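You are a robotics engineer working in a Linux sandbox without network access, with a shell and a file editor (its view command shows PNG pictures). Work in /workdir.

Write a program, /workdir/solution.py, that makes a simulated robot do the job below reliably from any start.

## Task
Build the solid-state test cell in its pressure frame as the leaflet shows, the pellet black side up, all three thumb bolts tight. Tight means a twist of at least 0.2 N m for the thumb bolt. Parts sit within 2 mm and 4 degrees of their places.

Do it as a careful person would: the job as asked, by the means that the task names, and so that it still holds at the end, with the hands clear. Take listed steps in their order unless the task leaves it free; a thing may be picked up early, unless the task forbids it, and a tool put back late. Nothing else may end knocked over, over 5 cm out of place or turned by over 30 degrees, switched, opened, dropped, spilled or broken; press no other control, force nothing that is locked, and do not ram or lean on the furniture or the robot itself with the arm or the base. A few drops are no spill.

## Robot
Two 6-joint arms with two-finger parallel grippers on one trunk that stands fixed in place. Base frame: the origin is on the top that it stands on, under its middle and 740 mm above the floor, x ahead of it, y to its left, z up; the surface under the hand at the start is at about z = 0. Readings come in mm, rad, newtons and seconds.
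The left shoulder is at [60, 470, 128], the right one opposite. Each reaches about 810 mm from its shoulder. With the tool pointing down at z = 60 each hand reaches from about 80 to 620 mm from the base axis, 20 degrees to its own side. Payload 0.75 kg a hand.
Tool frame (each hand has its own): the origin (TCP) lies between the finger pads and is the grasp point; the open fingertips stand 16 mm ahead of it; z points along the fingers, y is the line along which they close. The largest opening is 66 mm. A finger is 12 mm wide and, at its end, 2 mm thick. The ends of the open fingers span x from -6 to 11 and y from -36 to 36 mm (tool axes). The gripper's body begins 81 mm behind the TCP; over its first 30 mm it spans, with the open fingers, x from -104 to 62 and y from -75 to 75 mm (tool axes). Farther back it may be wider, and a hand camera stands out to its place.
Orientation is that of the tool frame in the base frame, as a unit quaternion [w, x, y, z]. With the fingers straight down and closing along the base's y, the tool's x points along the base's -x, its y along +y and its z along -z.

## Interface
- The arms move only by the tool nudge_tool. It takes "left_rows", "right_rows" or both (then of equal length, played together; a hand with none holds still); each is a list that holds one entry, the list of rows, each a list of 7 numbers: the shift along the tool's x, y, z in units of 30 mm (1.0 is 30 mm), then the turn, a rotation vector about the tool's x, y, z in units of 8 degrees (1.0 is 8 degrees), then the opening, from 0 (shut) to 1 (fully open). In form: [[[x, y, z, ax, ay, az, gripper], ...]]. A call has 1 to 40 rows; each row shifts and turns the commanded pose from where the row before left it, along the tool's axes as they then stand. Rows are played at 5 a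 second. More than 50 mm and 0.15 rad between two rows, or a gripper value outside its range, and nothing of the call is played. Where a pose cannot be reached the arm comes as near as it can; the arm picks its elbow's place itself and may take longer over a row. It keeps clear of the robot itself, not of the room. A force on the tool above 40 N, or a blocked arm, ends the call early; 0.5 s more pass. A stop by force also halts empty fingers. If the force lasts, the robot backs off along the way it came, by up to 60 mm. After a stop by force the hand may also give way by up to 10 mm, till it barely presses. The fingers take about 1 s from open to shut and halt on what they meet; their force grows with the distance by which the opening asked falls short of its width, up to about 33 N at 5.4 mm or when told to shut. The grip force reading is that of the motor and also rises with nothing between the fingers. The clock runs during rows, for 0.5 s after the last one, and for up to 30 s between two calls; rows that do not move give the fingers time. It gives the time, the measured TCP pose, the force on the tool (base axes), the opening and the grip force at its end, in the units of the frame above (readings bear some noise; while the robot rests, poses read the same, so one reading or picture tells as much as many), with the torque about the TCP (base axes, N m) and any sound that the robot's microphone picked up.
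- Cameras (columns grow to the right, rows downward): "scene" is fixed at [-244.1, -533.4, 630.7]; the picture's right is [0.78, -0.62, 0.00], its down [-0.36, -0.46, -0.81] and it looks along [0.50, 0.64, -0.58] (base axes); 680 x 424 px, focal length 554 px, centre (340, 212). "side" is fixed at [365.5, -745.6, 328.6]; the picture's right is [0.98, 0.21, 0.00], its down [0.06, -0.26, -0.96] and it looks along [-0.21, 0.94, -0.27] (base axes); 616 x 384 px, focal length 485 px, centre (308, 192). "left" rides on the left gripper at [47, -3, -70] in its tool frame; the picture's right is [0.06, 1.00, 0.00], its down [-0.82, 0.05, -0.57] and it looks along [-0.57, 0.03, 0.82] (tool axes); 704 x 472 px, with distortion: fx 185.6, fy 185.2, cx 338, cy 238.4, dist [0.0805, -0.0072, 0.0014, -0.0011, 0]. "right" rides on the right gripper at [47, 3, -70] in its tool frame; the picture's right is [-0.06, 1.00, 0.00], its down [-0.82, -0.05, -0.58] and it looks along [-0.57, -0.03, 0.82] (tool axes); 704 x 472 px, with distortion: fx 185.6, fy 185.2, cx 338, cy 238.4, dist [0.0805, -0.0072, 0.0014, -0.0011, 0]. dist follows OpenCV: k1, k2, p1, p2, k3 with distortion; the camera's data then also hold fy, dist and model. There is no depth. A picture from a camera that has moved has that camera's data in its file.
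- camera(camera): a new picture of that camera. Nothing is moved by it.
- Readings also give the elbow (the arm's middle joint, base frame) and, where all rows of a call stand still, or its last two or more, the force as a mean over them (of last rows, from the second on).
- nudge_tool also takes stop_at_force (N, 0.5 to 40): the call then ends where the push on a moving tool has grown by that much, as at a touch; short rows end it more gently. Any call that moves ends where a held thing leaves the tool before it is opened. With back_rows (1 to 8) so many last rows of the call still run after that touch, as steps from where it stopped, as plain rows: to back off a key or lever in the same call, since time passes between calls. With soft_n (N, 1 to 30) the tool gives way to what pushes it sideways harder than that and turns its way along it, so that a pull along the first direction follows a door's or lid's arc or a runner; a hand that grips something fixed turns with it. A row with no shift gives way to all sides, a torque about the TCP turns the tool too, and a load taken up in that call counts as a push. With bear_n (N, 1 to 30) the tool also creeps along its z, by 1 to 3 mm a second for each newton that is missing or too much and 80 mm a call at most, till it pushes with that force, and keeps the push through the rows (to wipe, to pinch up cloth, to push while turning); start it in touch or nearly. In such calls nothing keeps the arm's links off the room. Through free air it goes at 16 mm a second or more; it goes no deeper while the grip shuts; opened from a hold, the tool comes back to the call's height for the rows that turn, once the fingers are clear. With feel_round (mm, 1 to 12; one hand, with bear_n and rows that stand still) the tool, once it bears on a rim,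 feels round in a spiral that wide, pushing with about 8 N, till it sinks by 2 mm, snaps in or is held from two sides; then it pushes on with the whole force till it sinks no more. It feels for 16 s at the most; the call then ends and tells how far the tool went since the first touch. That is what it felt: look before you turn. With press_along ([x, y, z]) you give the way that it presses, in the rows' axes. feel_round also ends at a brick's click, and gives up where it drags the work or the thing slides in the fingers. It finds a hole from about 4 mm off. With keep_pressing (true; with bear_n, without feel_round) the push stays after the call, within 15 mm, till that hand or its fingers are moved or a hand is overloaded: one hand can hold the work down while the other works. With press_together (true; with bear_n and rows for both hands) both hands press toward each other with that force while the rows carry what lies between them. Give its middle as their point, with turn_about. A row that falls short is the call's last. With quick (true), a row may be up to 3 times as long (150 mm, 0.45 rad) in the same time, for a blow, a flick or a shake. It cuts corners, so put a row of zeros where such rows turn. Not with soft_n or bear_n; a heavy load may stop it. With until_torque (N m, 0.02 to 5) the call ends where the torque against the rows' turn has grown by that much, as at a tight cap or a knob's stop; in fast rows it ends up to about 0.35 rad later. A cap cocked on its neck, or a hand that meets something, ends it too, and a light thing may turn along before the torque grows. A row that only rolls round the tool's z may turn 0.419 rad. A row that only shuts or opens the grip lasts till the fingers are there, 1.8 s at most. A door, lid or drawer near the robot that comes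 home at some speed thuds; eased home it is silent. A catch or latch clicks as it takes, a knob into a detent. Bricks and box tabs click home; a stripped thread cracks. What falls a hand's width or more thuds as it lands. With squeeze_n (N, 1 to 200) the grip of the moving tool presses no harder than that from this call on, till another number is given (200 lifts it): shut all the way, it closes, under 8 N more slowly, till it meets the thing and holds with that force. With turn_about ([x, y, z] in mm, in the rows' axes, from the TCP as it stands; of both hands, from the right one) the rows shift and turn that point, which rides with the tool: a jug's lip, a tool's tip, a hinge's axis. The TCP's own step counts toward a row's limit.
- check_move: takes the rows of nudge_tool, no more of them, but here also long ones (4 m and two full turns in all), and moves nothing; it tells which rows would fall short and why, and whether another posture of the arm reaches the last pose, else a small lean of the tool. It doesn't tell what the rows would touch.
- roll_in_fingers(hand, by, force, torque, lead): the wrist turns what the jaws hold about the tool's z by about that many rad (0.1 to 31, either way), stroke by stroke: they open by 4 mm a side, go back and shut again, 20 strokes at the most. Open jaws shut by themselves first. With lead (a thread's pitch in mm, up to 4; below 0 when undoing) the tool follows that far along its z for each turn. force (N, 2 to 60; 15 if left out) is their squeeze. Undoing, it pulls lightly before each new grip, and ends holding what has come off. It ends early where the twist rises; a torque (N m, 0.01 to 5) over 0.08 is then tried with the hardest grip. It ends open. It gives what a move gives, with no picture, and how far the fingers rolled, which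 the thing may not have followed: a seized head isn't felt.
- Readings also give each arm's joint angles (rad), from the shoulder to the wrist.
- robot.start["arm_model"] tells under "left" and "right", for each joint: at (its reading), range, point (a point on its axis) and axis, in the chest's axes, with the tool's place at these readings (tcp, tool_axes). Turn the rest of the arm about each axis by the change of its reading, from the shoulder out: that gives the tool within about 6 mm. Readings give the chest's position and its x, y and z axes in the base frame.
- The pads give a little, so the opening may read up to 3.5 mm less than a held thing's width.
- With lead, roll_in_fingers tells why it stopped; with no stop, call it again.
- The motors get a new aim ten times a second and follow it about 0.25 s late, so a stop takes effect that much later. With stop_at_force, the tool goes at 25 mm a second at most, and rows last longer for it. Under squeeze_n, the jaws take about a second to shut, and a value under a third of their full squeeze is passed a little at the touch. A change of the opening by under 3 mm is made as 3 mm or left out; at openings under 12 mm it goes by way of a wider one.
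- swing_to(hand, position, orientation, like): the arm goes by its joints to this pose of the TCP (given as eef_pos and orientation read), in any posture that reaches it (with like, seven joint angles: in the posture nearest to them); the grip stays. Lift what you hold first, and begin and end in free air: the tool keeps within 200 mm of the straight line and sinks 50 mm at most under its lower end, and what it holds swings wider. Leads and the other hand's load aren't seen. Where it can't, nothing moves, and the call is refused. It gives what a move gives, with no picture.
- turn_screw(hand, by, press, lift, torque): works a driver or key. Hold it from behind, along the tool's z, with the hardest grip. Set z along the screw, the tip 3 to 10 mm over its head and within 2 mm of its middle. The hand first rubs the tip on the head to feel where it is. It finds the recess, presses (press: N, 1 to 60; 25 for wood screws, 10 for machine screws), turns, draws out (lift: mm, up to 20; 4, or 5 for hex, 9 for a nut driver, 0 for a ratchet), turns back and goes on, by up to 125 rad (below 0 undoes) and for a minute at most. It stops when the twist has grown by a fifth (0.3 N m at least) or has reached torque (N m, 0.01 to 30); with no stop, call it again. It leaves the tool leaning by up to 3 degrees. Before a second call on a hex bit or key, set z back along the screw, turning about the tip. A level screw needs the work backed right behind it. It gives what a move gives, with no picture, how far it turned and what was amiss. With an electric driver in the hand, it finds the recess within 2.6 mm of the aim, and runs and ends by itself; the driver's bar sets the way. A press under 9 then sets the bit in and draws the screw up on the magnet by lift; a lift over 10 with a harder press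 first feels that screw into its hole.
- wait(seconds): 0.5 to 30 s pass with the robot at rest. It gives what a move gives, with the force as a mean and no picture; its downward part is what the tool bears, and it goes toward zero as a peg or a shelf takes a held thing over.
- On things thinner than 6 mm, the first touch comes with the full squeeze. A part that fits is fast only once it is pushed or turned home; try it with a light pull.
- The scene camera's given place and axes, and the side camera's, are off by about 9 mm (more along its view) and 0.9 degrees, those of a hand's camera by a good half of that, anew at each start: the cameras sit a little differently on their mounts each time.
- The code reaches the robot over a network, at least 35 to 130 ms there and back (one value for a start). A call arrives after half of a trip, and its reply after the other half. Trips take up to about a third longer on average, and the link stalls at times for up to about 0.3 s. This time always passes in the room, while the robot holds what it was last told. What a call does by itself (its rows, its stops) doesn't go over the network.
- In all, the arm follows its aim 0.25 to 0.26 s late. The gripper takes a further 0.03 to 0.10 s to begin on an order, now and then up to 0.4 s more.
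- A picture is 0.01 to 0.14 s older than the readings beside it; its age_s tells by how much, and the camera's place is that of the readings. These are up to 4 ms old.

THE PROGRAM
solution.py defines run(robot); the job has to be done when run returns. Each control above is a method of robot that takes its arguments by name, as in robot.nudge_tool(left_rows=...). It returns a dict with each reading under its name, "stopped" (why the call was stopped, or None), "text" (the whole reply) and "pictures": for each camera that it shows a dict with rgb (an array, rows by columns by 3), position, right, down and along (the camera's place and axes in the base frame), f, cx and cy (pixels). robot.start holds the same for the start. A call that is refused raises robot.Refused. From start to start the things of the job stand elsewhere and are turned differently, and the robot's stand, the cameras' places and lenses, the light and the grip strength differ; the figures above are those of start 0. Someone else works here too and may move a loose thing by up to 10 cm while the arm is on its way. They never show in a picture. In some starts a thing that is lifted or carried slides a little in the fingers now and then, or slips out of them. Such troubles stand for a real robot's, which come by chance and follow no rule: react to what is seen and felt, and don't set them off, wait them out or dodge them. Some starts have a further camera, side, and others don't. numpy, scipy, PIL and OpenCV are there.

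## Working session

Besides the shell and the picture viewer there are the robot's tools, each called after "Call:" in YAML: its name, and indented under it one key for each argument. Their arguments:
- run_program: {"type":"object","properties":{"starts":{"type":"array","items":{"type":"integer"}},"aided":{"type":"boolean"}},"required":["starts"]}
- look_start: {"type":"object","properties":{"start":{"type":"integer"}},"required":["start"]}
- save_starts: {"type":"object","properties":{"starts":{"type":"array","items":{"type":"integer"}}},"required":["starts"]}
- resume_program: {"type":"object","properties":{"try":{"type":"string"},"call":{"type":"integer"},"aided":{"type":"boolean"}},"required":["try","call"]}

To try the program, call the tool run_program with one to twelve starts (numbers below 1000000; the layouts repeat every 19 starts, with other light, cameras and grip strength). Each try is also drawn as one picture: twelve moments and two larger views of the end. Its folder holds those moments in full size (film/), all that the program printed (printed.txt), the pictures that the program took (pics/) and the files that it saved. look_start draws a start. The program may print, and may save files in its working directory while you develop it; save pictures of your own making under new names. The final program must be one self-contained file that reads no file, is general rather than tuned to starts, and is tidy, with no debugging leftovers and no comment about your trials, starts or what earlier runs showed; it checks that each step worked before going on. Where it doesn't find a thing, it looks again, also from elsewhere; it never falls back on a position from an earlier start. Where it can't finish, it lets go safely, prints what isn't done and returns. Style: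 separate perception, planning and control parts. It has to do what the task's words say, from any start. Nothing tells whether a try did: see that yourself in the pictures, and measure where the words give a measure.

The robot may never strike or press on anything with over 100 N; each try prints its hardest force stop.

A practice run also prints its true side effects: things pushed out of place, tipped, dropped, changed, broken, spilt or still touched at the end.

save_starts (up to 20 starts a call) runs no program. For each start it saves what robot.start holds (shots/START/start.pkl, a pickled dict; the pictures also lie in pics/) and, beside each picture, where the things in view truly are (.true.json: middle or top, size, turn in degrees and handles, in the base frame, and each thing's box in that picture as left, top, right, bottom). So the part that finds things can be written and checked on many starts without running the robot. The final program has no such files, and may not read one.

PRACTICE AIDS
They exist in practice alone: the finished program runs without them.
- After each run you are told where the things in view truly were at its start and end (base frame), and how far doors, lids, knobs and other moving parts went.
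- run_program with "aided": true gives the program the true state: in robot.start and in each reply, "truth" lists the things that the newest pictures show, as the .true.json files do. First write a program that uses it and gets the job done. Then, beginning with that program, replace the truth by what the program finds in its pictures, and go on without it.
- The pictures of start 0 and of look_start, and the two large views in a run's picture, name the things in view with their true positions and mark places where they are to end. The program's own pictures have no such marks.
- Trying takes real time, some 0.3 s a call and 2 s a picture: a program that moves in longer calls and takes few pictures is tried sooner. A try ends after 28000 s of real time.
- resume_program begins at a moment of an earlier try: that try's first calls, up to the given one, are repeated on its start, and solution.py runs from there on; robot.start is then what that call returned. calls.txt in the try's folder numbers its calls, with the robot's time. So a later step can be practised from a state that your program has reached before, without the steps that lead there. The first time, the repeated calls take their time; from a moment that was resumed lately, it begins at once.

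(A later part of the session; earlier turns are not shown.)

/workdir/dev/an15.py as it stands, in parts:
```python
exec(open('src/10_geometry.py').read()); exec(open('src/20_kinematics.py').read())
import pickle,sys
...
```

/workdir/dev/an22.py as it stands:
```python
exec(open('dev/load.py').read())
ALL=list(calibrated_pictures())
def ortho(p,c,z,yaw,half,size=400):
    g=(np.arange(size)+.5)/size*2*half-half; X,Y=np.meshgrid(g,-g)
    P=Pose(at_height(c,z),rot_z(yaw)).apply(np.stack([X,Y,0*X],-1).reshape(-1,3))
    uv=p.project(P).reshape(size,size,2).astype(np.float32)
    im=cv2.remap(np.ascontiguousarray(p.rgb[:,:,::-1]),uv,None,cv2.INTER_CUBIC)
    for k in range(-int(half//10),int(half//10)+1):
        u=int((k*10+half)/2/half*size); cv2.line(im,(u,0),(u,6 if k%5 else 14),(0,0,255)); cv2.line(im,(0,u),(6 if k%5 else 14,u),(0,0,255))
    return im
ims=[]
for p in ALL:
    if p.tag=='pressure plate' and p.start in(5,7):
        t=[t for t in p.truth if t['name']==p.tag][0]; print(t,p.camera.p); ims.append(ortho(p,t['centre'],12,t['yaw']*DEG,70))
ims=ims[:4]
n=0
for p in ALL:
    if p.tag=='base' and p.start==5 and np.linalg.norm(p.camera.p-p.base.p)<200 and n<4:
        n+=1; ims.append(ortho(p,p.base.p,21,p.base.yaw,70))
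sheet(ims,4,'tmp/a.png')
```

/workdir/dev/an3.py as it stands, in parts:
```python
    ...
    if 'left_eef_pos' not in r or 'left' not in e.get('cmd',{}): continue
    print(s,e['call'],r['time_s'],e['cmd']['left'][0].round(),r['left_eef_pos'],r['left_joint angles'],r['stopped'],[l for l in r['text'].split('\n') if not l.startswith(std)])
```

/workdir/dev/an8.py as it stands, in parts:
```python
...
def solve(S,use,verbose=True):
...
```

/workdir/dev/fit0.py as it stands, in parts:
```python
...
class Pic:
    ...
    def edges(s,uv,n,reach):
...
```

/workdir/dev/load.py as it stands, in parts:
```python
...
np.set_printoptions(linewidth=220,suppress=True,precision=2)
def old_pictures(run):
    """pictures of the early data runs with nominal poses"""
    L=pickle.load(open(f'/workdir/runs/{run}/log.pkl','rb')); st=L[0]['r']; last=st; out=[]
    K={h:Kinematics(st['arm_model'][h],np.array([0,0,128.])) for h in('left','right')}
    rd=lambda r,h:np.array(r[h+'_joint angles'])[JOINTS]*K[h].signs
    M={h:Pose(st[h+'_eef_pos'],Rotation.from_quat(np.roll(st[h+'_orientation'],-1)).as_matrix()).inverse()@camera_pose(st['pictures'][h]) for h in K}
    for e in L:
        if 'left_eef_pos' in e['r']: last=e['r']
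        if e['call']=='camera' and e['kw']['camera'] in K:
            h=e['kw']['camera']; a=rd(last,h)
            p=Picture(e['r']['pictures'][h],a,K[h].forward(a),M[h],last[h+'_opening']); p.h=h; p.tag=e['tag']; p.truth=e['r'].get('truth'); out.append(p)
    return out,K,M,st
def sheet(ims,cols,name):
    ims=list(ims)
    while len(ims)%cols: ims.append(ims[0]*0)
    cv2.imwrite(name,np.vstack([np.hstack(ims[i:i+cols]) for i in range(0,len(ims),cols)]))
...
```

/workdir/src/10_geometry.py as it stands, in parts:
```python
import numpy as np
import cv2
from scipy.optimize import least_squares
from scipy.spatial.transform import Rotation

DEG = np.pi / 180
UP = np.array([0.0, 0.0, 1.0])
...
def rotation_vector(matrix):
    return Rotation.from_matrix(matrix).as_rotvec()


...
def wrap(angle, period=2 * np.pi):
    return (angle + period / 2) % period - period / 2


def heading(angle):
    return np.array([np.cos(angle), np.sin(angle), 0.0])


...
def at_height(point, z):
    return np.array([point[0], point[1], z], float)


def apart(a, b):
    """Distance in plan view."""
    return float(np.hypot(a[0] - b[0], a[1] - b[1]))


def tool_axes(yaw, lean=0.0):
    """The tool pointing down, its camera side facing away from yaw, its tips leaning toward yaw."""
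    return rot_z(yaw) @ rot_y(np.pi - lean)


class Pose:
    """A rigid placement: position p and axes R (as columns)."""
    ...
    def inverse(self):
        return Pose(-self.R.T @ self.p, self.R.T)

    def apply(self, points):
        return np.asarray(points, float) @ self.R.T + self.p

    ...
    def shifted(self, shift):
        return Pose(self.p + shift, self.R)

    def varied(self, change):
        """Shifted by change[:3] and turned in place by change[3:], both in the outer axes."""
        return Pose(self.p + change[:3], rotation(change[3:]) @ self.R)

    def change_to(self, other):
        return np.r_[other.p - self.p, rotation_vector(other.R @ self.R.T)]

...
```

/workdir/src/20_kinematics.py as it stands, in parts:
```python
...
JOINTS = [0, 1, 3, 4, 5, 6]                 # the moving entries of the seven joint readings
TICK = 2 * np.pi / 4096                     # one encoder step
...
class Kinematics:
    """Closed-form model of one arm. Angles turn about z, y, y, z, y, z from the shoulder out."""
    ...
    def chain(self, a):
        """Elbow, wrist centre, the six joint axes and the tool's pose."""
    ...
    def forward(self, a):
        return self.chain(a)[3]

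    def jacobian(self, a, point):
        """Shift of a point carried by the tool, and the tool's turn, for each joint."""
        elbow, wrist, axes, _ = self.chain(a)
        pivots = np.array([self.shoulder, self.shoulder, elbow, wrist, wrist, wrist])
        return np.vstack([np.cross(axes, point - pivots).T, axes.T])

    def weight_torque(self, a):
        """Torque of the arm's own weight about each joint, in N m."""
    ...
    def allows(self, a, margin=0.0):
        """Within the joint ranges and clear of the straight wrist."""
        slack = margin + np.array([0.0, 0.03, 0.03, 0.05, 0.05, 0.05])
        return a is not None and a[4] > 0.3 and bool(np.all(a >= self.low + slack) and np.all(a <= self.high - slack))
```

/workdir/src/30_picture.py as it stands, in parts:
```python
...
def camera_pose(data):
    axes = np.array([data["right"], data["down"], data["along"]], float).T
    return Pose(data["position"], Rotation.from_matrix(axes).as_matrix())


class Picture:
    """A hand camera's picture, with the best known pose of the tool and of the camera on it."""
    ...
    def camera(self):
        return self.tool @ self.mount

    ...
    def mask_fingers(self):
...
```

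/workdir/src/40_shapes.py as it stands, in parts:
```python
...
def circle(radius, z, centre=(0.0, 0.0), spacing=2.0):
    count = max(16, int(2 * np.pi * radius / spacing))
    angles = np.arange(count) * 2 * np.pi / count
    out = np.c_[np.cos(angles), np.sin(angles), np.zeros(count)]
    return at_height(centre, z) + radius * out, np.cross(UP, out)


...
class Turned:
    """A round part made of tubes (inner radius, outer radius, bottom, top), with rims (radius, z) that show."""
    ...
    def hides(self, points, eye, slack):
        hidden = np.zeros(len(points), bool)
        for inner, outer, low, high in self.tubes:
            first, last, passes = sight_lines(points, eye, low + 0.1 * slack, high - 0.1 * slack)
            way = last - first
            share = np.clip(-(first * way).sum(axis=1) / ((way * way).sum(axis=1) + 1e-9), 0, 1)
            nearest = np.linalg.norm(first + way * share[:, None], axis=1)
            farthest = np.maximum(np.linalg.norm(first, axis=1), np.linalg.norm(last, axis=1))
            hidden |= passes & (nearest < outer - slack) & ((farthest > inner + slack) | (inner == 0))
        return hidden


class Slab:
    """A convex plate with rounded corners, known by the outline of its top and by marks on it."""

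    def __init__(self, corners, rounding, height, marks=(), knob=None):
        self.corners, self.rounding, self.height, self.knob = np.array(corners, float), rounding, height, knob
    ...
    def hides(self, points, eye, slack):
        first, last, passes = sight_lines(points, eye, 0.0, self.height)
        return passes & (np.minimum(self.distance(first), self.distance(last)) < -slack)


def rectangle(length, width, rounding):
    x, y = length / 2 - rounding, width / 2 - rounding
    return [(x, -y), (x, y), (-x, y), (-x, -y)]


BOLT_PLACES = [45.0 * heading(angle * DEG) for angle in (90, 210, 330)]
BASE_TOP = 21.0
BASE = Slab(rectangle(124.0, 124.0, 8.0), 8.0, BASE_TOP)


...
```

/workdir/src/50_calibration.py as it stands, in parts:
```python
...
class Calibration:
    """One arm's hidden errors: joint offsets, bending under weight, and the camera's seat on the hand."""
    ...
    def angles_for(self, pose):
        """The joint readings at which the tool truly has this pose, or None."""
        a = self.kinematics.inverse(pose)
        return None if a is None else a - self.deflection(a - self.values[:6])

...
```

View /workdir/tmp/a.png

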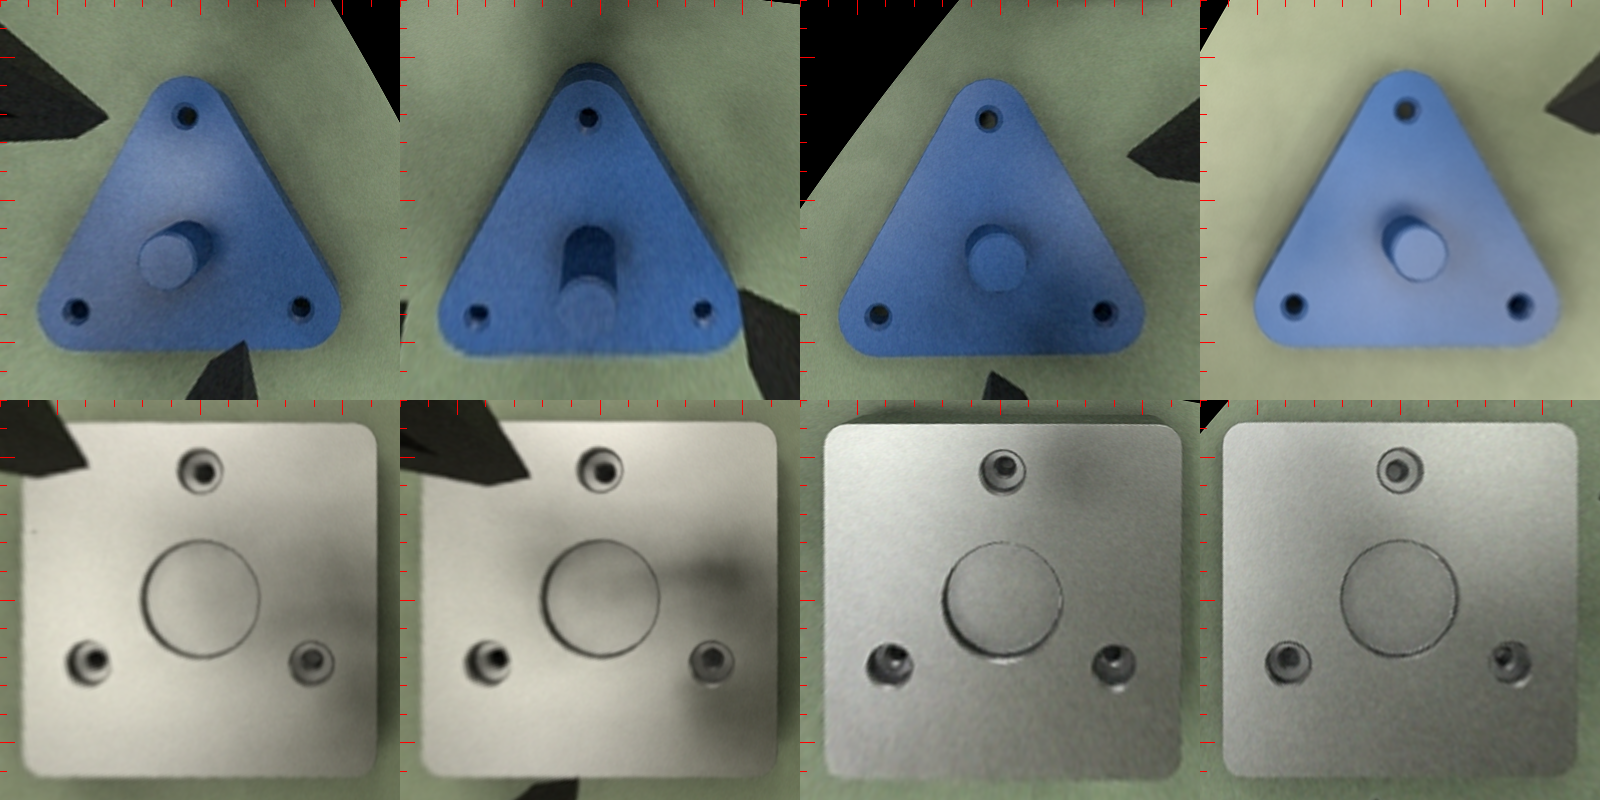

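```bash
cd /workdir; cat > dev/an23.py <<'E'
exec(open('dev/load.py').read())
L=pickle.load(open('runs/011_start5/log.pkl','rb')); st=L[0]['r']
K={h:Kinematics(st['arm_model'][h],np.array([0,0,128.])) for h in('left','right')}
Q=lambda r,h:Pose(r[h+'_eef_pos'],Rotation.from_quat(np.roll(r[h+'_orientation'],-1)).as_matrix())
M={h:Q(st,h).inverse()@camera_pose(st['pictures'][h]) for h in K}
E=[];F=[];G=[]
for e in L:
    r=e['r']
    if 'left_eef_pos' in r:
        last=r
        for h in K:
            a=np.array(r[h+'_joint angles'])[JOINTS]*K[h].signs; E.append(K[h].forward(a).change_to(Q(r,h))); G.append((K[h].inverse(Q(r,h))-a))
    elif e['call']=='camera' and e['kw']['camera'] in K:
        h=e['kw']['camera']; d=r['pictures'][h]; F.append((Q(last,h)@M[h]).change_to(camera_pose(d))); k=r.keys()
E=np.array(E);F=np.array(F);G=np.array(G); s=[1,1,1,1e3,1e3,1e3]
print(E.mean(0)*s,E.std(0)*s); print(F.mean(0)*s,F.std(0)*s); print(G.mean(0)*1e3,G.std(0)*1e3); print(k,{a:b for a,b in d.items() if a!='rgb'}); print(last['left_eef_pos'],last['left_joint angles'],last['pictures'].keys())
E
python3 dev/an23.py
```

```text
[ 0.02  0.05 -0.01  0.29  0.01 -0.05] [0.24 0.22 0.28 1.04 1.09 1.4 ]
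[-0.2   0.27 -0.03 -0.19  0.77 -0.01] [0.79 0.34 0.18 1.27 1.12 0.84]
[ 0.01  0.01  0.08  0.32 -0.06  0.1 ] [0.73 0.82 1.03 0.99 1.19 1.41]
dict_keys(['stopped', 'text', 'taken', 'truth', 'pictures']) {'position': array([ 288. , -442.1,  317.1]), 'right': array([-0.95,  0.3 ,  0.01]), 'down': array([0.25, 0.79, 0.56]), 'along': array([ 0.16,  0.54, -0.83]), 'f': 185.6, 'cx': 338.0, 'cy': 238.4, 'fy': 185.2, 'dist': array([ 0.08, -0.01,  0.  , -0.  ,  0.  ]), 'model': 'radial', 'age_s': 0.054}
[249.4, 419.6, 278.6] [0.267, -0.513, 0.0, 1.883, -0.005, 1.785, 0.005] dict_keys([])
```

```bash
cd /workdir; cat > dev/an24.py <<'E'
exec(open('dev/load.py').read())
exec(open('dev/an22.py').read().split("ims=[]")[0].split("\n",1)[1])
ims=[]
for tag,z,half in (('spacer sleeve',22,110),('cell pellet',12,110)):
  n=0
  for p in ALL:
    if p.tag==tag and n<4:
        t=[t for t in p.truth if t['name']==tag]; c=np.mean([x['centre'] for x in t],0); n+=1
        if tag[0]=='c': c=np.mean([x['centre'] for x in p.truth if x['name'] in(tag,'seal ring')],0)
        ims.append(ortho(p,c,z,t[0]['yaw']*DEG,half)); print(p.start,t[0],p.camera.p,c)
sheet(ims,4,'tmp/a.png')
E
python3 dev/an24.py
```

```text
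0 {'name': 'spacer sleeve', 'centre': [252.0, -25.0, 54.0], 'size': [14.0, 13.0, 91.0], 'yaw': -87.0, 'tilt': 0, 'foot_top_z': [8.0, 99.0]} [207.29 -40.66 212.7 ] [255. -77.  54.]
0 {'name': 'spacer sleeve', 'centre': [252.0, -25.0, 54.0], 'size': [14.0, 13.0, 91.0], 'yaw': -87.0, 'tilt': 0, 'foot_top_z': [8.0, 99.0]} [ 224.66 -118.09  188.86] [255. -77.  54.]
0 {'name': 'spacer sleeve', 'centre': [252.0, -25.0, 54.0], 'size': [14.0, 13.0, 91.0], 'yaw': -87.0, 'tilt': 0, 'foot_top_z': [8.0, 99.0]} [266.8  -48.1  204.82] [255. -77.  54.]
5 {'name': 'spacer sleeve', 'centre': [352.0, -193.0, 54.0], 'size': [14.0, 13.0, 91.0], 'yaw': -69.0, 'tilt': 0, 'foot_top_z': [8.0, 99.0]} [ 304.59 -177.75  212.19] [ 370.67 -242.     54.  ]
0 {'name': 'cell pellet', 'centre': [325.0, 300.0, 25.0], 'size': [13.0, 13.0, 6.0], 'yaw': -91.0, 'tilt': 0, 'foot_top_z': [22.0, 28.0]} [315.12 352.69 126.94] [324.   255.33  24.33]
0 {'name': 'cell pellet', 'centre': [325.0, 300.0, 25.0], 'size': [13.0, 13.0, 6.0], 'yaw': -91.0, 'tilt': 0, 'foot_top_z': [22.0, 28.0]} [229.07 338.96 106.21] [324.   255.33  24.33]
0 {'name': 'cell pellet', 'centre': [325.0, 300.0, 25.0], 'size': [13.0, 13.0, 6.0], 'yaw': -91.0, 'tilt': 0, 'foot_top_z': [22.0, 28.0]} [298.83 283.06 124.26] [324.   255.33  24.33]
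5 {'name': 'cell pellet', 'centre': [368.0, 214.0, 25.0], 'size': [13.0, 13.0, 6.0], 'yaw': -98.0, 'tilt': 0, 'foot_top_z': [22.0, 28.0]} [363.29 266.13 127.75] [362.   170.    24.33]
```

View /workdir/tmp/a.png

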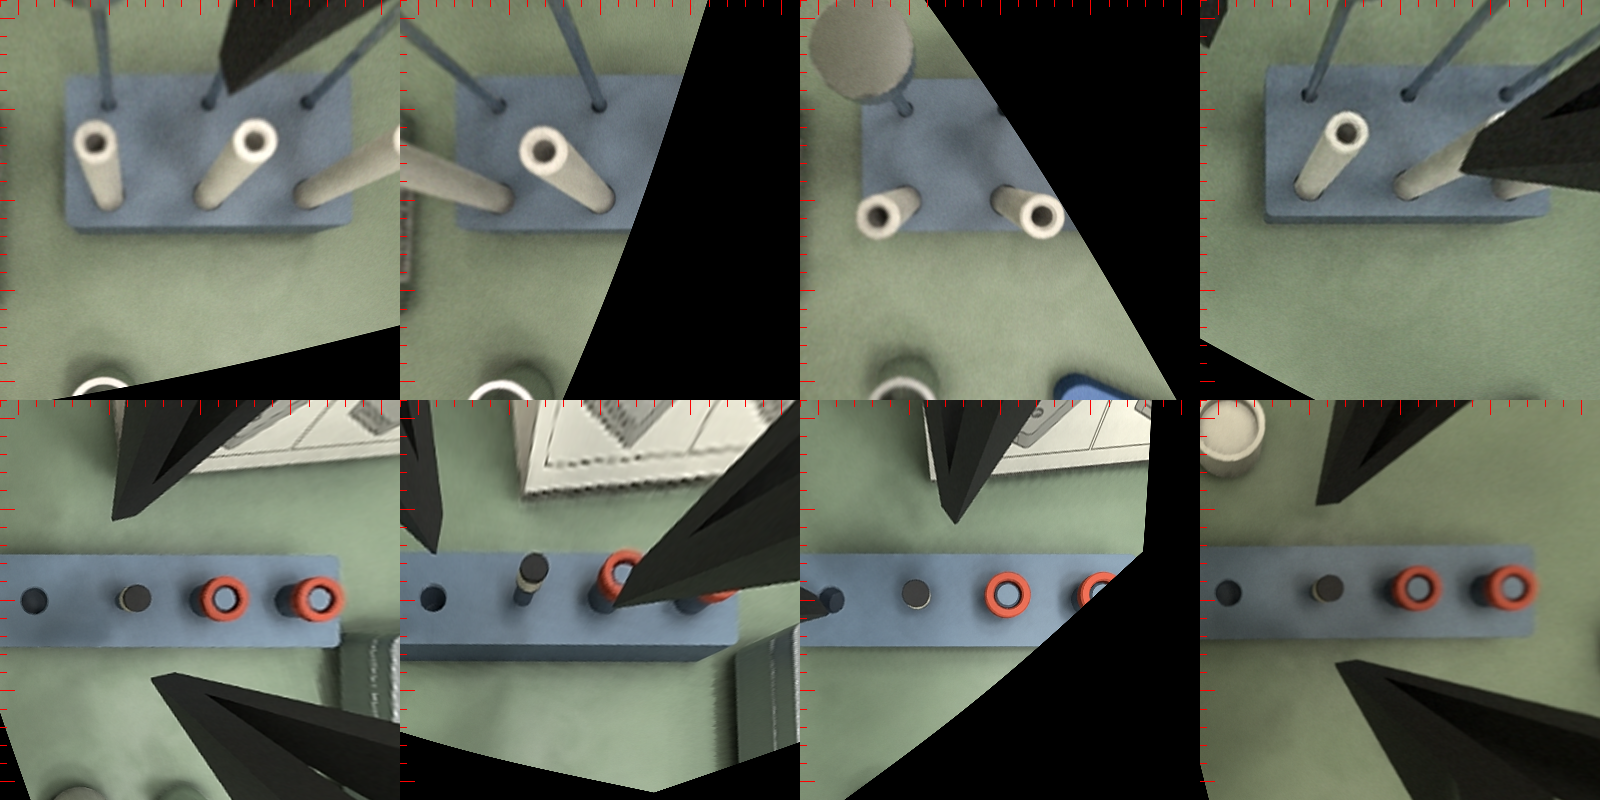

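```bash
cd /workdir; python3 - <<'E'
import re
s=open('src/10_geometry.py').read()
s=s.replace("from scipy.spatial.transform","from scipy.spatial import ConvexHull\nfrom scipy.spatial.transform")
open('src/10_geometry.py','w').write(s)
s=open('src/40_shapes.py').read()
s=s.replace('''            hidden |= passes & (nearest < outer - slack) & ((farthest > inner + slack) | (inner == 0))
        return hidden
''','''            hidden |= passes & (nearest < outer - slack) & ((farthest > inner + slack) | (inner == 0))
        return hidden

    @cached_property
    def surface(self):
        return np.vstack([circle(outer, z, spacing=5.0)[0] for _, outer, low, high in self.tubes
                          for z in np.linspace(low, high, int((high - low) / 8) + 2)])
''')
s=s.replace('''        return passes & (np.minimum(self.distance(first), self.distance(last)) < -slack)
''','''        hidden = passes & (np.minimum(self.distance(first), self.distance(last)) < -slack)
        return hidden if self.knob is None else hidden | self.knob.hides(points, eye, slack)

    @cached_property
    def surface(self):
        steps = np.arange(-self.radius, self.radius, 9.0)
        grid = np.stack(np.meshgrid(steps, steps, [self.height]), axis=-1).reshape(-1, 3)
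        parts = [self.edges[0][::2], self.edges[0][::2] * [1, 1, 0], grid[self.distance(grid[:, :2]) < 0]]
        return np.vstack(parts + ([] if self.knob is None else [self.knob.surface]))
''')
s=s.replace('''BASE = Slab(rectangle(124.0, 124.0, 8.0), 8.0, BASE_TOP)
''','''PLATE_TOP = 12.0

BASE = Slab(rectangle(124.0, 124.0, 8.0), 8.0, BASE_TOP)
RACK = Slab(rectangle(152.0, 82.0, 2.0), 2.0, 27.0)
TRAY = Slab(rectangle(230.0, 50.0, 3.0), 3.0, 12.0)
PLATE = Slab([place[:2] for place in BOLT_PLACES], 14.0, PLATE_TOP, [circle(5.2, PLATE_TOP, place) for place in BOLT_PLACES],
             Turned([(0, 9, PLATE_TOP, 28)], [(9, 28)], [(9, PLATE_TOP, 28)]))
CUP = Turned([(0, 20, 0, 10), (16.5, 20, 10, 14)], [(20, 14), (16.5, 13.4), (20, 1)], [(20, 1, 14)])
STEEL_PISTON = Turned([(0, 16, 0, 13), (0, 6.45, 13, 38)], [(15.9, 13), (6.45, 38), (15.9, 0.7)], [(6.45, 14, 38)])
RING = Turned([(6.8, 11, 0, 4)], [(11.1, 3.2), (6.76, 3.3)])
BODY = Turned([(6.7, 20, 0, 6), (6.7, 15, 6, 35.5), (11.76, 15, 35.5, 38)],
              [(15.05, 37.8), (11.76, 37.9), (6.64, 35.5), (20.15, 5.7), (20.1, 0.7)], [(15, 6, 38)])
JACKET = Turned([(15.5, 20, 0, 24)], [(19.9, 23.8), (16, 24), (19.9, 0.5)], [(20, 0, 24)])
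PELLET = Turned([(0, 6.5, 0, 6)], [(6.53, 6.2), (6.58, 2.3)])
BRASS_PISTON = Turned([(0, 6.5, 0, 12), (0, 16, 12, 24)], [(16.15, 23.3), (16.1, 12.1)], [(16.1, 12, 23)])
CAP = Turned([(0, 20, 0, 14)], [(20.1, 13.7), (20, 0.7)], [(20, 1, 14)])
SLEEVE = Turned([(3.3, 7, 0, 91)], [(7, 91), (3.3, 91), (7, 0.5)], [(7, 1, 91)])
BOLT = Turned([(0, 3, 0, 106), (0, 13, 106, 116)], [(13, 116), (13, 106), (2.9, 0.5)], [(2.9, 1, 100)])
''')
open('src/40_shapes.py','w').write(s)
s=open('src/10_geometry.py').read()
s=s.replace("import numpy as np\nimport cv2\n","from dataclasses import dataclass\nfrom functools import cached_property\n\nimport cv2\nimport numpy as np\n")
open('src/10_geometry.py','w').write(s)
E
cat > src/45_parts.py <<'E'


@dataclass(frozen=True)
class Kind:
    """What is known of a part beforehand. Heights are those of its underside, in mm."""

    name: str
    shape: object
    rest: float         # where it waits
    entry: float        # where it first meets the cell
    seat: float         # where it ends
    tips: float         # the fingertips hold it this far above its underside
    width: float        # and it is this wide there
    squeeze: float      # N


class Kinds:
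    cup = Kind("white cup", CUP, 0.0, 21.0, 18.0, 6.0, 40.0, 15.0)
    steel_piston = Kind("steel piston", STEEL_PISTON, 0.0, 32.0, 28.0, 20.0, 13.0, 20.0)
    lower_ring = Kind("lower seal ring", RING, 22.0, 66.0, 41.0, 0.8, 22.0, 3.0)
    body = Kind("cell body", BODY, 0.0, 66.0, 42.0, 18.0, 30.0, 15.0)
    jacket = Kind("steel jacket", JACKET, 0.0, 80.0, 48.0, 8.0, 40.0, 20.0)
    pellet = Kind("pellet", PELLET, 22.0, 77.5, 66.0, 3.0, 13.0, 4.0)
    upper_ring = Kind("upper seal ring", RING, 22.0, 80.0, 77.5, 2.0, 22.0, 3.0)
    brass_piston = Kind("brass piston", BRASS_PISTON, 0.0, 81.5, 72.0, 14.0, 32.0, 20.0)
    cap = Kind("black cap", CAP, 0.0, 96.0, 92.0, 4.0, 40.0, 15.0)
    sleeve = Kind("spacer sleeve", SLEEVE, 8.0, 21.0, 15.0, 70.0, 14.0, 20.0)
    plate = Kind("pressure plate", PLATE, 0.0, 106.0, 106.0, 15.0, 18.0, 30.0)
    bolt = Kind("thumb bolt", BOLT, 3.5, 118.0, 12.0, 107.5, 26.0, 20.0)


class Thing:
    """One part, where it was last seen. Once it is fitted, its pose is kept relative to the base."""

    def __init__(self, kind, pose):
        self.kind, self.pose, self.fitted = kind, pose, None


class World:
    """All that is known to stand on the table."""

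    def __init__(self):
        self.base, self.things, self.fixtures = None, [], []
        self.furniture = MAST

    def move_base(self, pose):
        self.base = pose
        for thing in self.things:
            if thing.fitted is not None:
                thing.pose = pose @ thing.fitted

    def solids(self, without=()):
        """Shape and pose of everything."""
        return (self.fixtures + ([] if self.base is None or BASE in without else [(BASE, self.base)])
                + [(thing.kind.shape, thing.pose) for thing in self.things if thing not in without])

    def blockers(self, point, without=()):
        return [(shape, pose) for shape, pose in self.solids(without) if apart(pose.p, point) < shape.radius + 130]

    def cloud(self, without=()):
        return np.vstack([self.furniture] + [pose.apply(shape.surface) for shape, pose in self.solids(without)])


MAST = np.vstack([circle(46.0, z, spacing=8.0)[0] for z in (5, 25, 45)]
                 + [circle(34.0, z, (-0.25 * z, 0.0), 10.0)[0] for z in range(60, 500, 15)])
E
cat > src/70_planning.py <<'E'


# =====================================================================
# Planning: clearances, grips and routes
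# =====================================================================

PINCH = np.array([2.8, 0.0, 12.0])          # the point of the tool that lies on a held part's axis
OPEN = 66.0


class Hull:
    def __init__(self, corners):
        self.corners = np.array(corners, float)
        self.planes = np.unique(ConvexHull(self.corners).equations.round(3), axis=0)

    def distance(self, points):
        return float((points @ self.planes[:, :3].T + self.planes[:, 3]).max(axis=1).min(initial=200.0))


def box(xs, ys, zs):
    return Hull([(x, y, z) for x in xs for y in ys for z in zs])


FINGER = Hull(np.vstack([FINGER_HULL, [[-27.0, 10.0, -48.0], [27.0, 10.0, -48.0]]]))
HAND = [box((-28, 28), (-75, 75), (-100, -72)), box((-32, 32), (-45, 45), (-230, -100)),
        box((-104, 0), (-25, 25), (-150, -81))]
HAND_CORNERS = np.vstack([hull.corners for hull in HAND])


def finger_clearance(tool, opening, cloud):
    local = tool.local(cloud)
    local[:, 1] = np.abs(local[:, 1]) - opening / 2
    return FINGER.distance(local[(np.abs(local) < 110).all(axis=1)])


def arm_clearance(kinematics, tool, cloud):
    """Of the gripper's body and the forearm, from the cloud and from the table."""
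    elbow, wrist, _, _ = kinematics.chain(kinematics.inverse(tool))
    share = np.clip((cloud - wrist) @ (elbow - wrist) / kinematics.fore ** 2, 0, 1)
    forearm = np.linalg.norm(cloud - wrist - share[:, None] * (elbow - wrist), axis=1).min() - 45.0
    local = tool.local(cloud)
    local = local[(np.abs(local - [-35, 0, -150]) < [130, 135, 140]).all(axis=1)]
    return min([forearm, tool.apply(HAND_CORNERS)[:, 2].min()] + [hull.distance(local) for hull in HAND])


class Hold:
    """A part in the fingers, with its pose in the tool's frame."""

    def __init__(self, thing, pose):
        self.thing, self.kind, self.pose = thing, thing.kind, pose

    def clearance(self, tool, cloud):
        part, shape = tool @ self.pose, self.kind.shape
        local = part.local(cloud)
        beside = np.hypot(local[:, 0], local[:, 1]) - shape.radius
        return min(part.p[2], np.maximum(beside, np.maximum(-local[:, 2], local[:, 2] - shape.height)).min())


def yaw_and_lean(tool):
    yaw = np.arctan2(-tool.R[0, 1], tool.R[1, 1])
    return yaw, np.arctan2(tool.R[:, 2] @ heading(yaw), -tool.R[2, 2])


def pinching(point, yaw, lean):
    """The tool's pose with its pinch at a point."""
    axes = tool_axes(yaw, lean)
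    return Pose(point - axes @ PINCH, axes)


def gripping(kind, place, yaw, lean):
    """The tool's pose when it holds a part that stands at a place."""
    return pinching(place + UP * (kind.tips + 4.0 * np.cos(lean) + 4.5 * abs(np.sin(lean))), yaw, lean)


def straight(a, b, step=6.0):
    """Poses along the straight way from a to b, without a itself."""
    change = a.change_to(b)
    count = int(max(np.linalg.norm(change[:3]), 200 * np.linalg.norm(change[3:])) / step) + 1
    return [a.varied(change * (i + 1) / count) for i in range(count)]


class Planner:
    """Plans for one arm. A stance is the wrist's bearing, reach and height, and the tool's twist and lean."""

    def __init__(self, calibration, world):
        self.calibration, self.kinematics, self.world = calibration, calibration.kinematics, world

    def reaches(self, tool, margin=0.0):
        return self.kinematics.allows(self.calibration.angles_for(tool), margin)

    def bearing(self, point):
        return np.arctan2(*(point - self.kinematics.shoulder)[1::-1])

    def stance(self, tool):
        wrist = tool.p - self.kinematics.hand * tool.R[:, 2]
        yaw, lean = yaw_and_lean(tool)
        bearing = self.bearing(wrist)
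        return np.array([bearing, apart(wrist, self.kinematics.shoulder), wrist[2], wrap(yaw - bearing), lean])

    def tool_at(self, stance):
        bearing, reach, height, twist, lean = stance
        axes = tool_axes(bearing + twist, lean)
        wrist = at_height(self.kinematics.shoulder + reach * heading(bearing), height)
        return Pose(wrist + self.kinematics.hand * axes[:, 2], axes)

    def clearance(self, tool, opening, cloud, hold=None):
        least = min(finger_clearance(tool, opening, cloud), arm_clearance(self.kinematics, tool, cloud), tool.p[2] - 16)
        return least if hold is None else min(least, hold.clearance(tool, cloud))

    def raised(self, tool, height):
        """The stance with the TCP at least at this height, drawn in as far as the arm's length demands."""
        stance = self.stance(tool.shifted(UP * max(0.0, height - tool.p[2])))
        rise = stance[2] - self.kinematics.shoulder[2]
        stance[1] = min(stance[1], np.sqrt(max(596.0 ** 2 - rise ** 2, 200.0 ** 2)))
        return stance

    def leg(self, a, b):
        count = int(np.abs((b - a) * [550, 1, 1, 130, 220]).max() / 12) + 1
        return [self.tool_at(a + (b - a) * (i + 1) / count) for i in range(count)]

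    def route(self, start, goal, opening, hold=None):
        """Legs (lists of tool poses) from start to goal that keep clear of everything, or None."""
        cloud = self.world.cloud([] if hold is None else [hold.thing])
        ends = [(tool, min(self.clearance(tool, opening, cloud, hold), 18.0) - 1.0) for tool in (start, goal)]

        def clear(tool):
            needed = min([18.0] + [own + 0.15 * max(0.0, np.linalg.norm(tool.p - end.p) - 15) for end, own in ends])
            return self.reaches(tool, -0.02) and self.clearance(tool, opening, cloud, hold) >= needed

        first, last = self.stance(start), self.stance(goal)
        for ways in self.detours(start, goal):
            stances = [first] + ways + [last]
            legs = [self.leg(a, b) for a, b in zip(stances, stances[1:]) if np.abs(a - b).max() > 1e-3]
            if all(clear(tool) for leg in legs for tool in leg):
                return legs
        return None

    def detours(self, start, goal):
        yield []
        low = max(start.p[2], goal.p[2])
        heights = [low] + [height for height in range(60, 340, 30) if height > low + 10]
        for height in heights:
            yield [self.raised(start, height), self.raised(goal, height)]
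        for height in heights[len(heights) // 2:]:
            a, b = self.raised(start, height), self.raised(goal, height)
            for reach in (330.0, 230.0):
                yield [a, np.r_[a[0], reach, height + 200, a[3], 0.0], np.r_[b[0], reach, height + 200, b[3], 0.0], b]

    def grips(self, kind, place, leans, rise, opening, cloud, yaws=None):
        """Ways (cost, yaw, lean) to hold a part at a place and to come there from rise mm above, the best first."""
        found, facing = [], self.bearing(place)
        near = cloud[np.linalg.norm(cloud[:, :2] - place[:2], axis=1) < 450]
        for lean in leans:
            for yaw in facing + np.arange(-165, 180, 15) * DEG if yaws is None else yaws:
                tool = gripping(kind, place, yaw, lean)
                above = tool.shifted(UP * rise)
                if not (self.reaches(tool, 0.012) and self.reaches(above, 0.012)):
                    continue
                fingers = finger_clearance(tool, opening, near)
                rest = min(arm_clearance(self.kinematics, pose, near) for pose in (tool, above))
                if fingers > 2.0 and rest > 5.0:
                    cost = (3.0 * abs(lean) + 0.15 * abs(wrap(yaw - facing)) + 0.1 * max(0.0, 10 - fingers)
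                            + 0.04 * max(0.0, 30 - rest) + self.strain(above))
                    found.append((cost, yaw, lean))
        return sorted(found)

    def strain(self, tool):
        """Grows near the ends of the arm's reach and turn."""
        a = self.calibration.angles_for(tool)
        to_limit = min(a[0] - self.kinematics.low[0], self.kinematics.high[0] - a[0])
        return 2.0 * max(0.0, 0.75 - a[2]) + 8.0 * max(0.0, 0.04 - to_limit)
E
cat > src/80_control.py <<'E'


# =====================================================================
# Control: moving the soft arms
# =====================================================================

class Trouble(Exception):
    """A step went wrong."""


class Link:
    """The robot and its latest readings."""

    def __init__(self, robot):
        self.robot, self.readings = robot, robot.start

    def call(self, name, **arguments):
        reply = getattr(self.robot, name)(**arguments)
        if "left_eef_pos" in reply:
            self.readings = reply
        return reply


class Arm:
    """Each joint rests anywhere within a friction band about its aim, so the aim is set off to make up for it."""

    SAG = np.array([0.0, -1.88, -1.8, -9.0, -7.0, 0.0]) * TICK          # per N m of the arm's weight
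    BAND = np.array([3.5, 2.5, 5.7, 2.0, 1.7, 3.0]) * TICK
    LEARNING = np.array([0.5, 0.5, 0.5, 0.25, 0.25, 0.4])

    def __init__(self, link, side, world):
        self.link, self.side, start = link, side, link.readings
        self.kinematics = Kinematics(start["arm_model"][side], np.array(start["chest position"]))
        mount = self.kinematics.forward(self.angles).inverse() @ camera_pose(start["pictures"][side])
        self.calibration = Calibration(self.kinematics, mount)
        self.planner = Planner(self.calibration, world)
        self.aimed, self.bias = self.angles, np.zeros(6)
        self.grip, self.hold = OPEN, None

    def reading(self, name):
        return self.link.readings[self.side + "_" + name]

    @property
    def angles(self):
        """The joint readings, refined by the finer reading of the TCP."""
        a = np.array(self.reading("joint angles"))[JOINTS] * self.kinematics.signs
        tcp = self.kinematics.forward(a).p
        slopes = self.kinematics.jacobian(a, tcp)[:3]
        return a + slopes.T @ np.linalg.solve(slopes @ slopes.T + 400.0 ** 2 * np.eye(3), self.reading("eef_pos") - tcp)

    @property
    def tool(self):
        return self.calibration.tool(self.angles)

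    @property
    def opening(self):
        return self.reading("opening")

    def look(self):
        data = self.link.call("camera", camera=self.side)["pictures"][self.side]
        picture = Picture(data, self.angles, self.tool, self.calibration.mount, self.opening)
        picture.mask_fingers()
        return picture

    def aim(self, goal, way):
        """The aim that brings the joints to goal when they come the given way (-1 to 1 each)."""
        weight = self.kinematics.weight_torque(goal)
        band = self.BAND + [0.0, 0.8 * TICK * abs(weight[1]), 0.0, 0.0, 0.0, 0.0]
        aim = goal + self.SAG * weight + band * way + self.bias
        aim[0] = np.clip(aim[0], self.kinematics.low[0], self.kinematics.high[0])
        return aim

    def joints_for(self, tool):
        goal = self.calibration.angles_for(tool)
        if goal is None:
            raise Trouble("a pose is out of the %s arm's reach" % self.side)
        return goal

    def swing(self, aim):
        pose = self.kinematics.forward(aim)
        try:
            reply = self.link.call("swing_to", hand=self.side, position=pose.p.tolist(),
                                   orientation=np.roll(Rotation.from_matrix(pose.R).as_quat(), 1).tolist(),
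                                   like=np.insert(aim * self.kinematics.signs, 2, 0.0).tolist())
        except self.link.robot.Refused as refusal:
            raise Trouble("the %s arm can't swing there: %s" % (self.side, refusal))
        self.aimed = aim
        self.check(reply)

    def play(self, aims, **options):
        for first in range(0, len(aims), 40):
            rows, pose = [], self.kinematics.forward(self.aimed)
            for aim in aims[first:first + 40]:
                step = pose.inverse() @ self.kinematics.forward(aim)
                rows.append(np.r_[step.p / 30, rotation_vector(step.R) / (8 * DEG), self.grip / OPEN].tolist())
                pose, self.aimed = pose @ step, aim
            self.check(self.link.call("nudge_tool", **{self.side + "_rows": [rows]}, **options))

    def check(self, reply):
        if reply["stopped"] or "out of reach" in reply["text"]:
            self.aimed = self.aim(self.angles, 0.0)
            raise Trouble("the %s arm was stopped: %s" % (self.side, reply["stopped"] or "out of reach"))

    def paced(self, path, speed):
        """Joint angles for each row along a path of joint angles, starting and ending gently."""
        tcps = np.array([self.kinematics.forward(a).p for a in path])
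        turns = np.abs(np.diff(path, axis=0))
        lengths = np.maximum(np.linalg.norm(np.diff(tcps, axis=0), axis=1), 260 * turns[:, 3:].sum(axis=1))
        marks = np.r_[0.0, np.cumsum(np.maximum(lengths, 300 * turns[:, :3].max(axis=1)) + 1e-6)]
        steps = np.ones(1) * speed / 5 * 0.35
        while steps.sum() < marks[-1]:
            count = np.arange(len(steps) + 1)
            steps = speed / 5 * np.minimum(0.35 * (1 + np.minimum(count, count[::-1])), 1.0)
        places = np.cumsum(steps) / steps.sum() * marks[-1]
        return np.array([np.interp(places, marks, joint) for joint in np.transpose(path)]).T

    def follow(self, legs, speed):
        """Along legs of tool poses, at speed mm a second."""
        goals = [self.angles]
        for leg in legs:
            goals += list(self.paced([goals[-1]] + [self.joints_for(tool) for tool in leg], speed))
        aims = [self.aim(goal, np.clip((goal - before) / TICK, -1, 1)) for before, goal in zip(goals, goals[1:])]
        self.play(aims)
        self.swing(aims[-1])

    def travel(self, goal):
        legs = self.planner.route(self.tool, goal, self.opening, self.hold)
        if legs is None:
            raise Trouble("no clear way for the %s arm" % self.side)
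        if legs:
            self.follow(legs, 150.0 if self.hold is None else 120.0)

    def glide(self, goal, speed=50.0):
        self.follow([straight(self.tool, goal)], speed)

    def step(self, tool, learn=True):
        """One short move toward a pose."""
        goal = self.joints_for(tool)
        miss = goal - self.angles
        way = np.sign(miss) * (np.abs(miss) > 0.8 * TICK)
        self.swing(self.aim(goal, way))
        if learn:
            self.bias += self.LEARNING * np.abs(way) * np.clip(goal - self.angles, -5 * TICK, 5 * TICK)

    def settle(self, tool, tolerance, point=PINCH, tries=7):
        """Corrects until the given point of the tool is where that pose has it."""
        for _ in range(tries):
            miss = tool.apply(point) - self.tool.apply(point)
            if np.hypot(miss[0], miss[1]) < tolerance and abs(miss[2]) < max(0.6, tolerance):
                return
            self.step(tool)

    def set_fingers(self, opening, squeeze=200.0):
        self.grip = float(np.clip(opening, 0.0, OPEN))
        self.play([self.aimed] * (2 if self.grip else 6), squeeze_n=squeeze)
E
```

```text
(no output)
```

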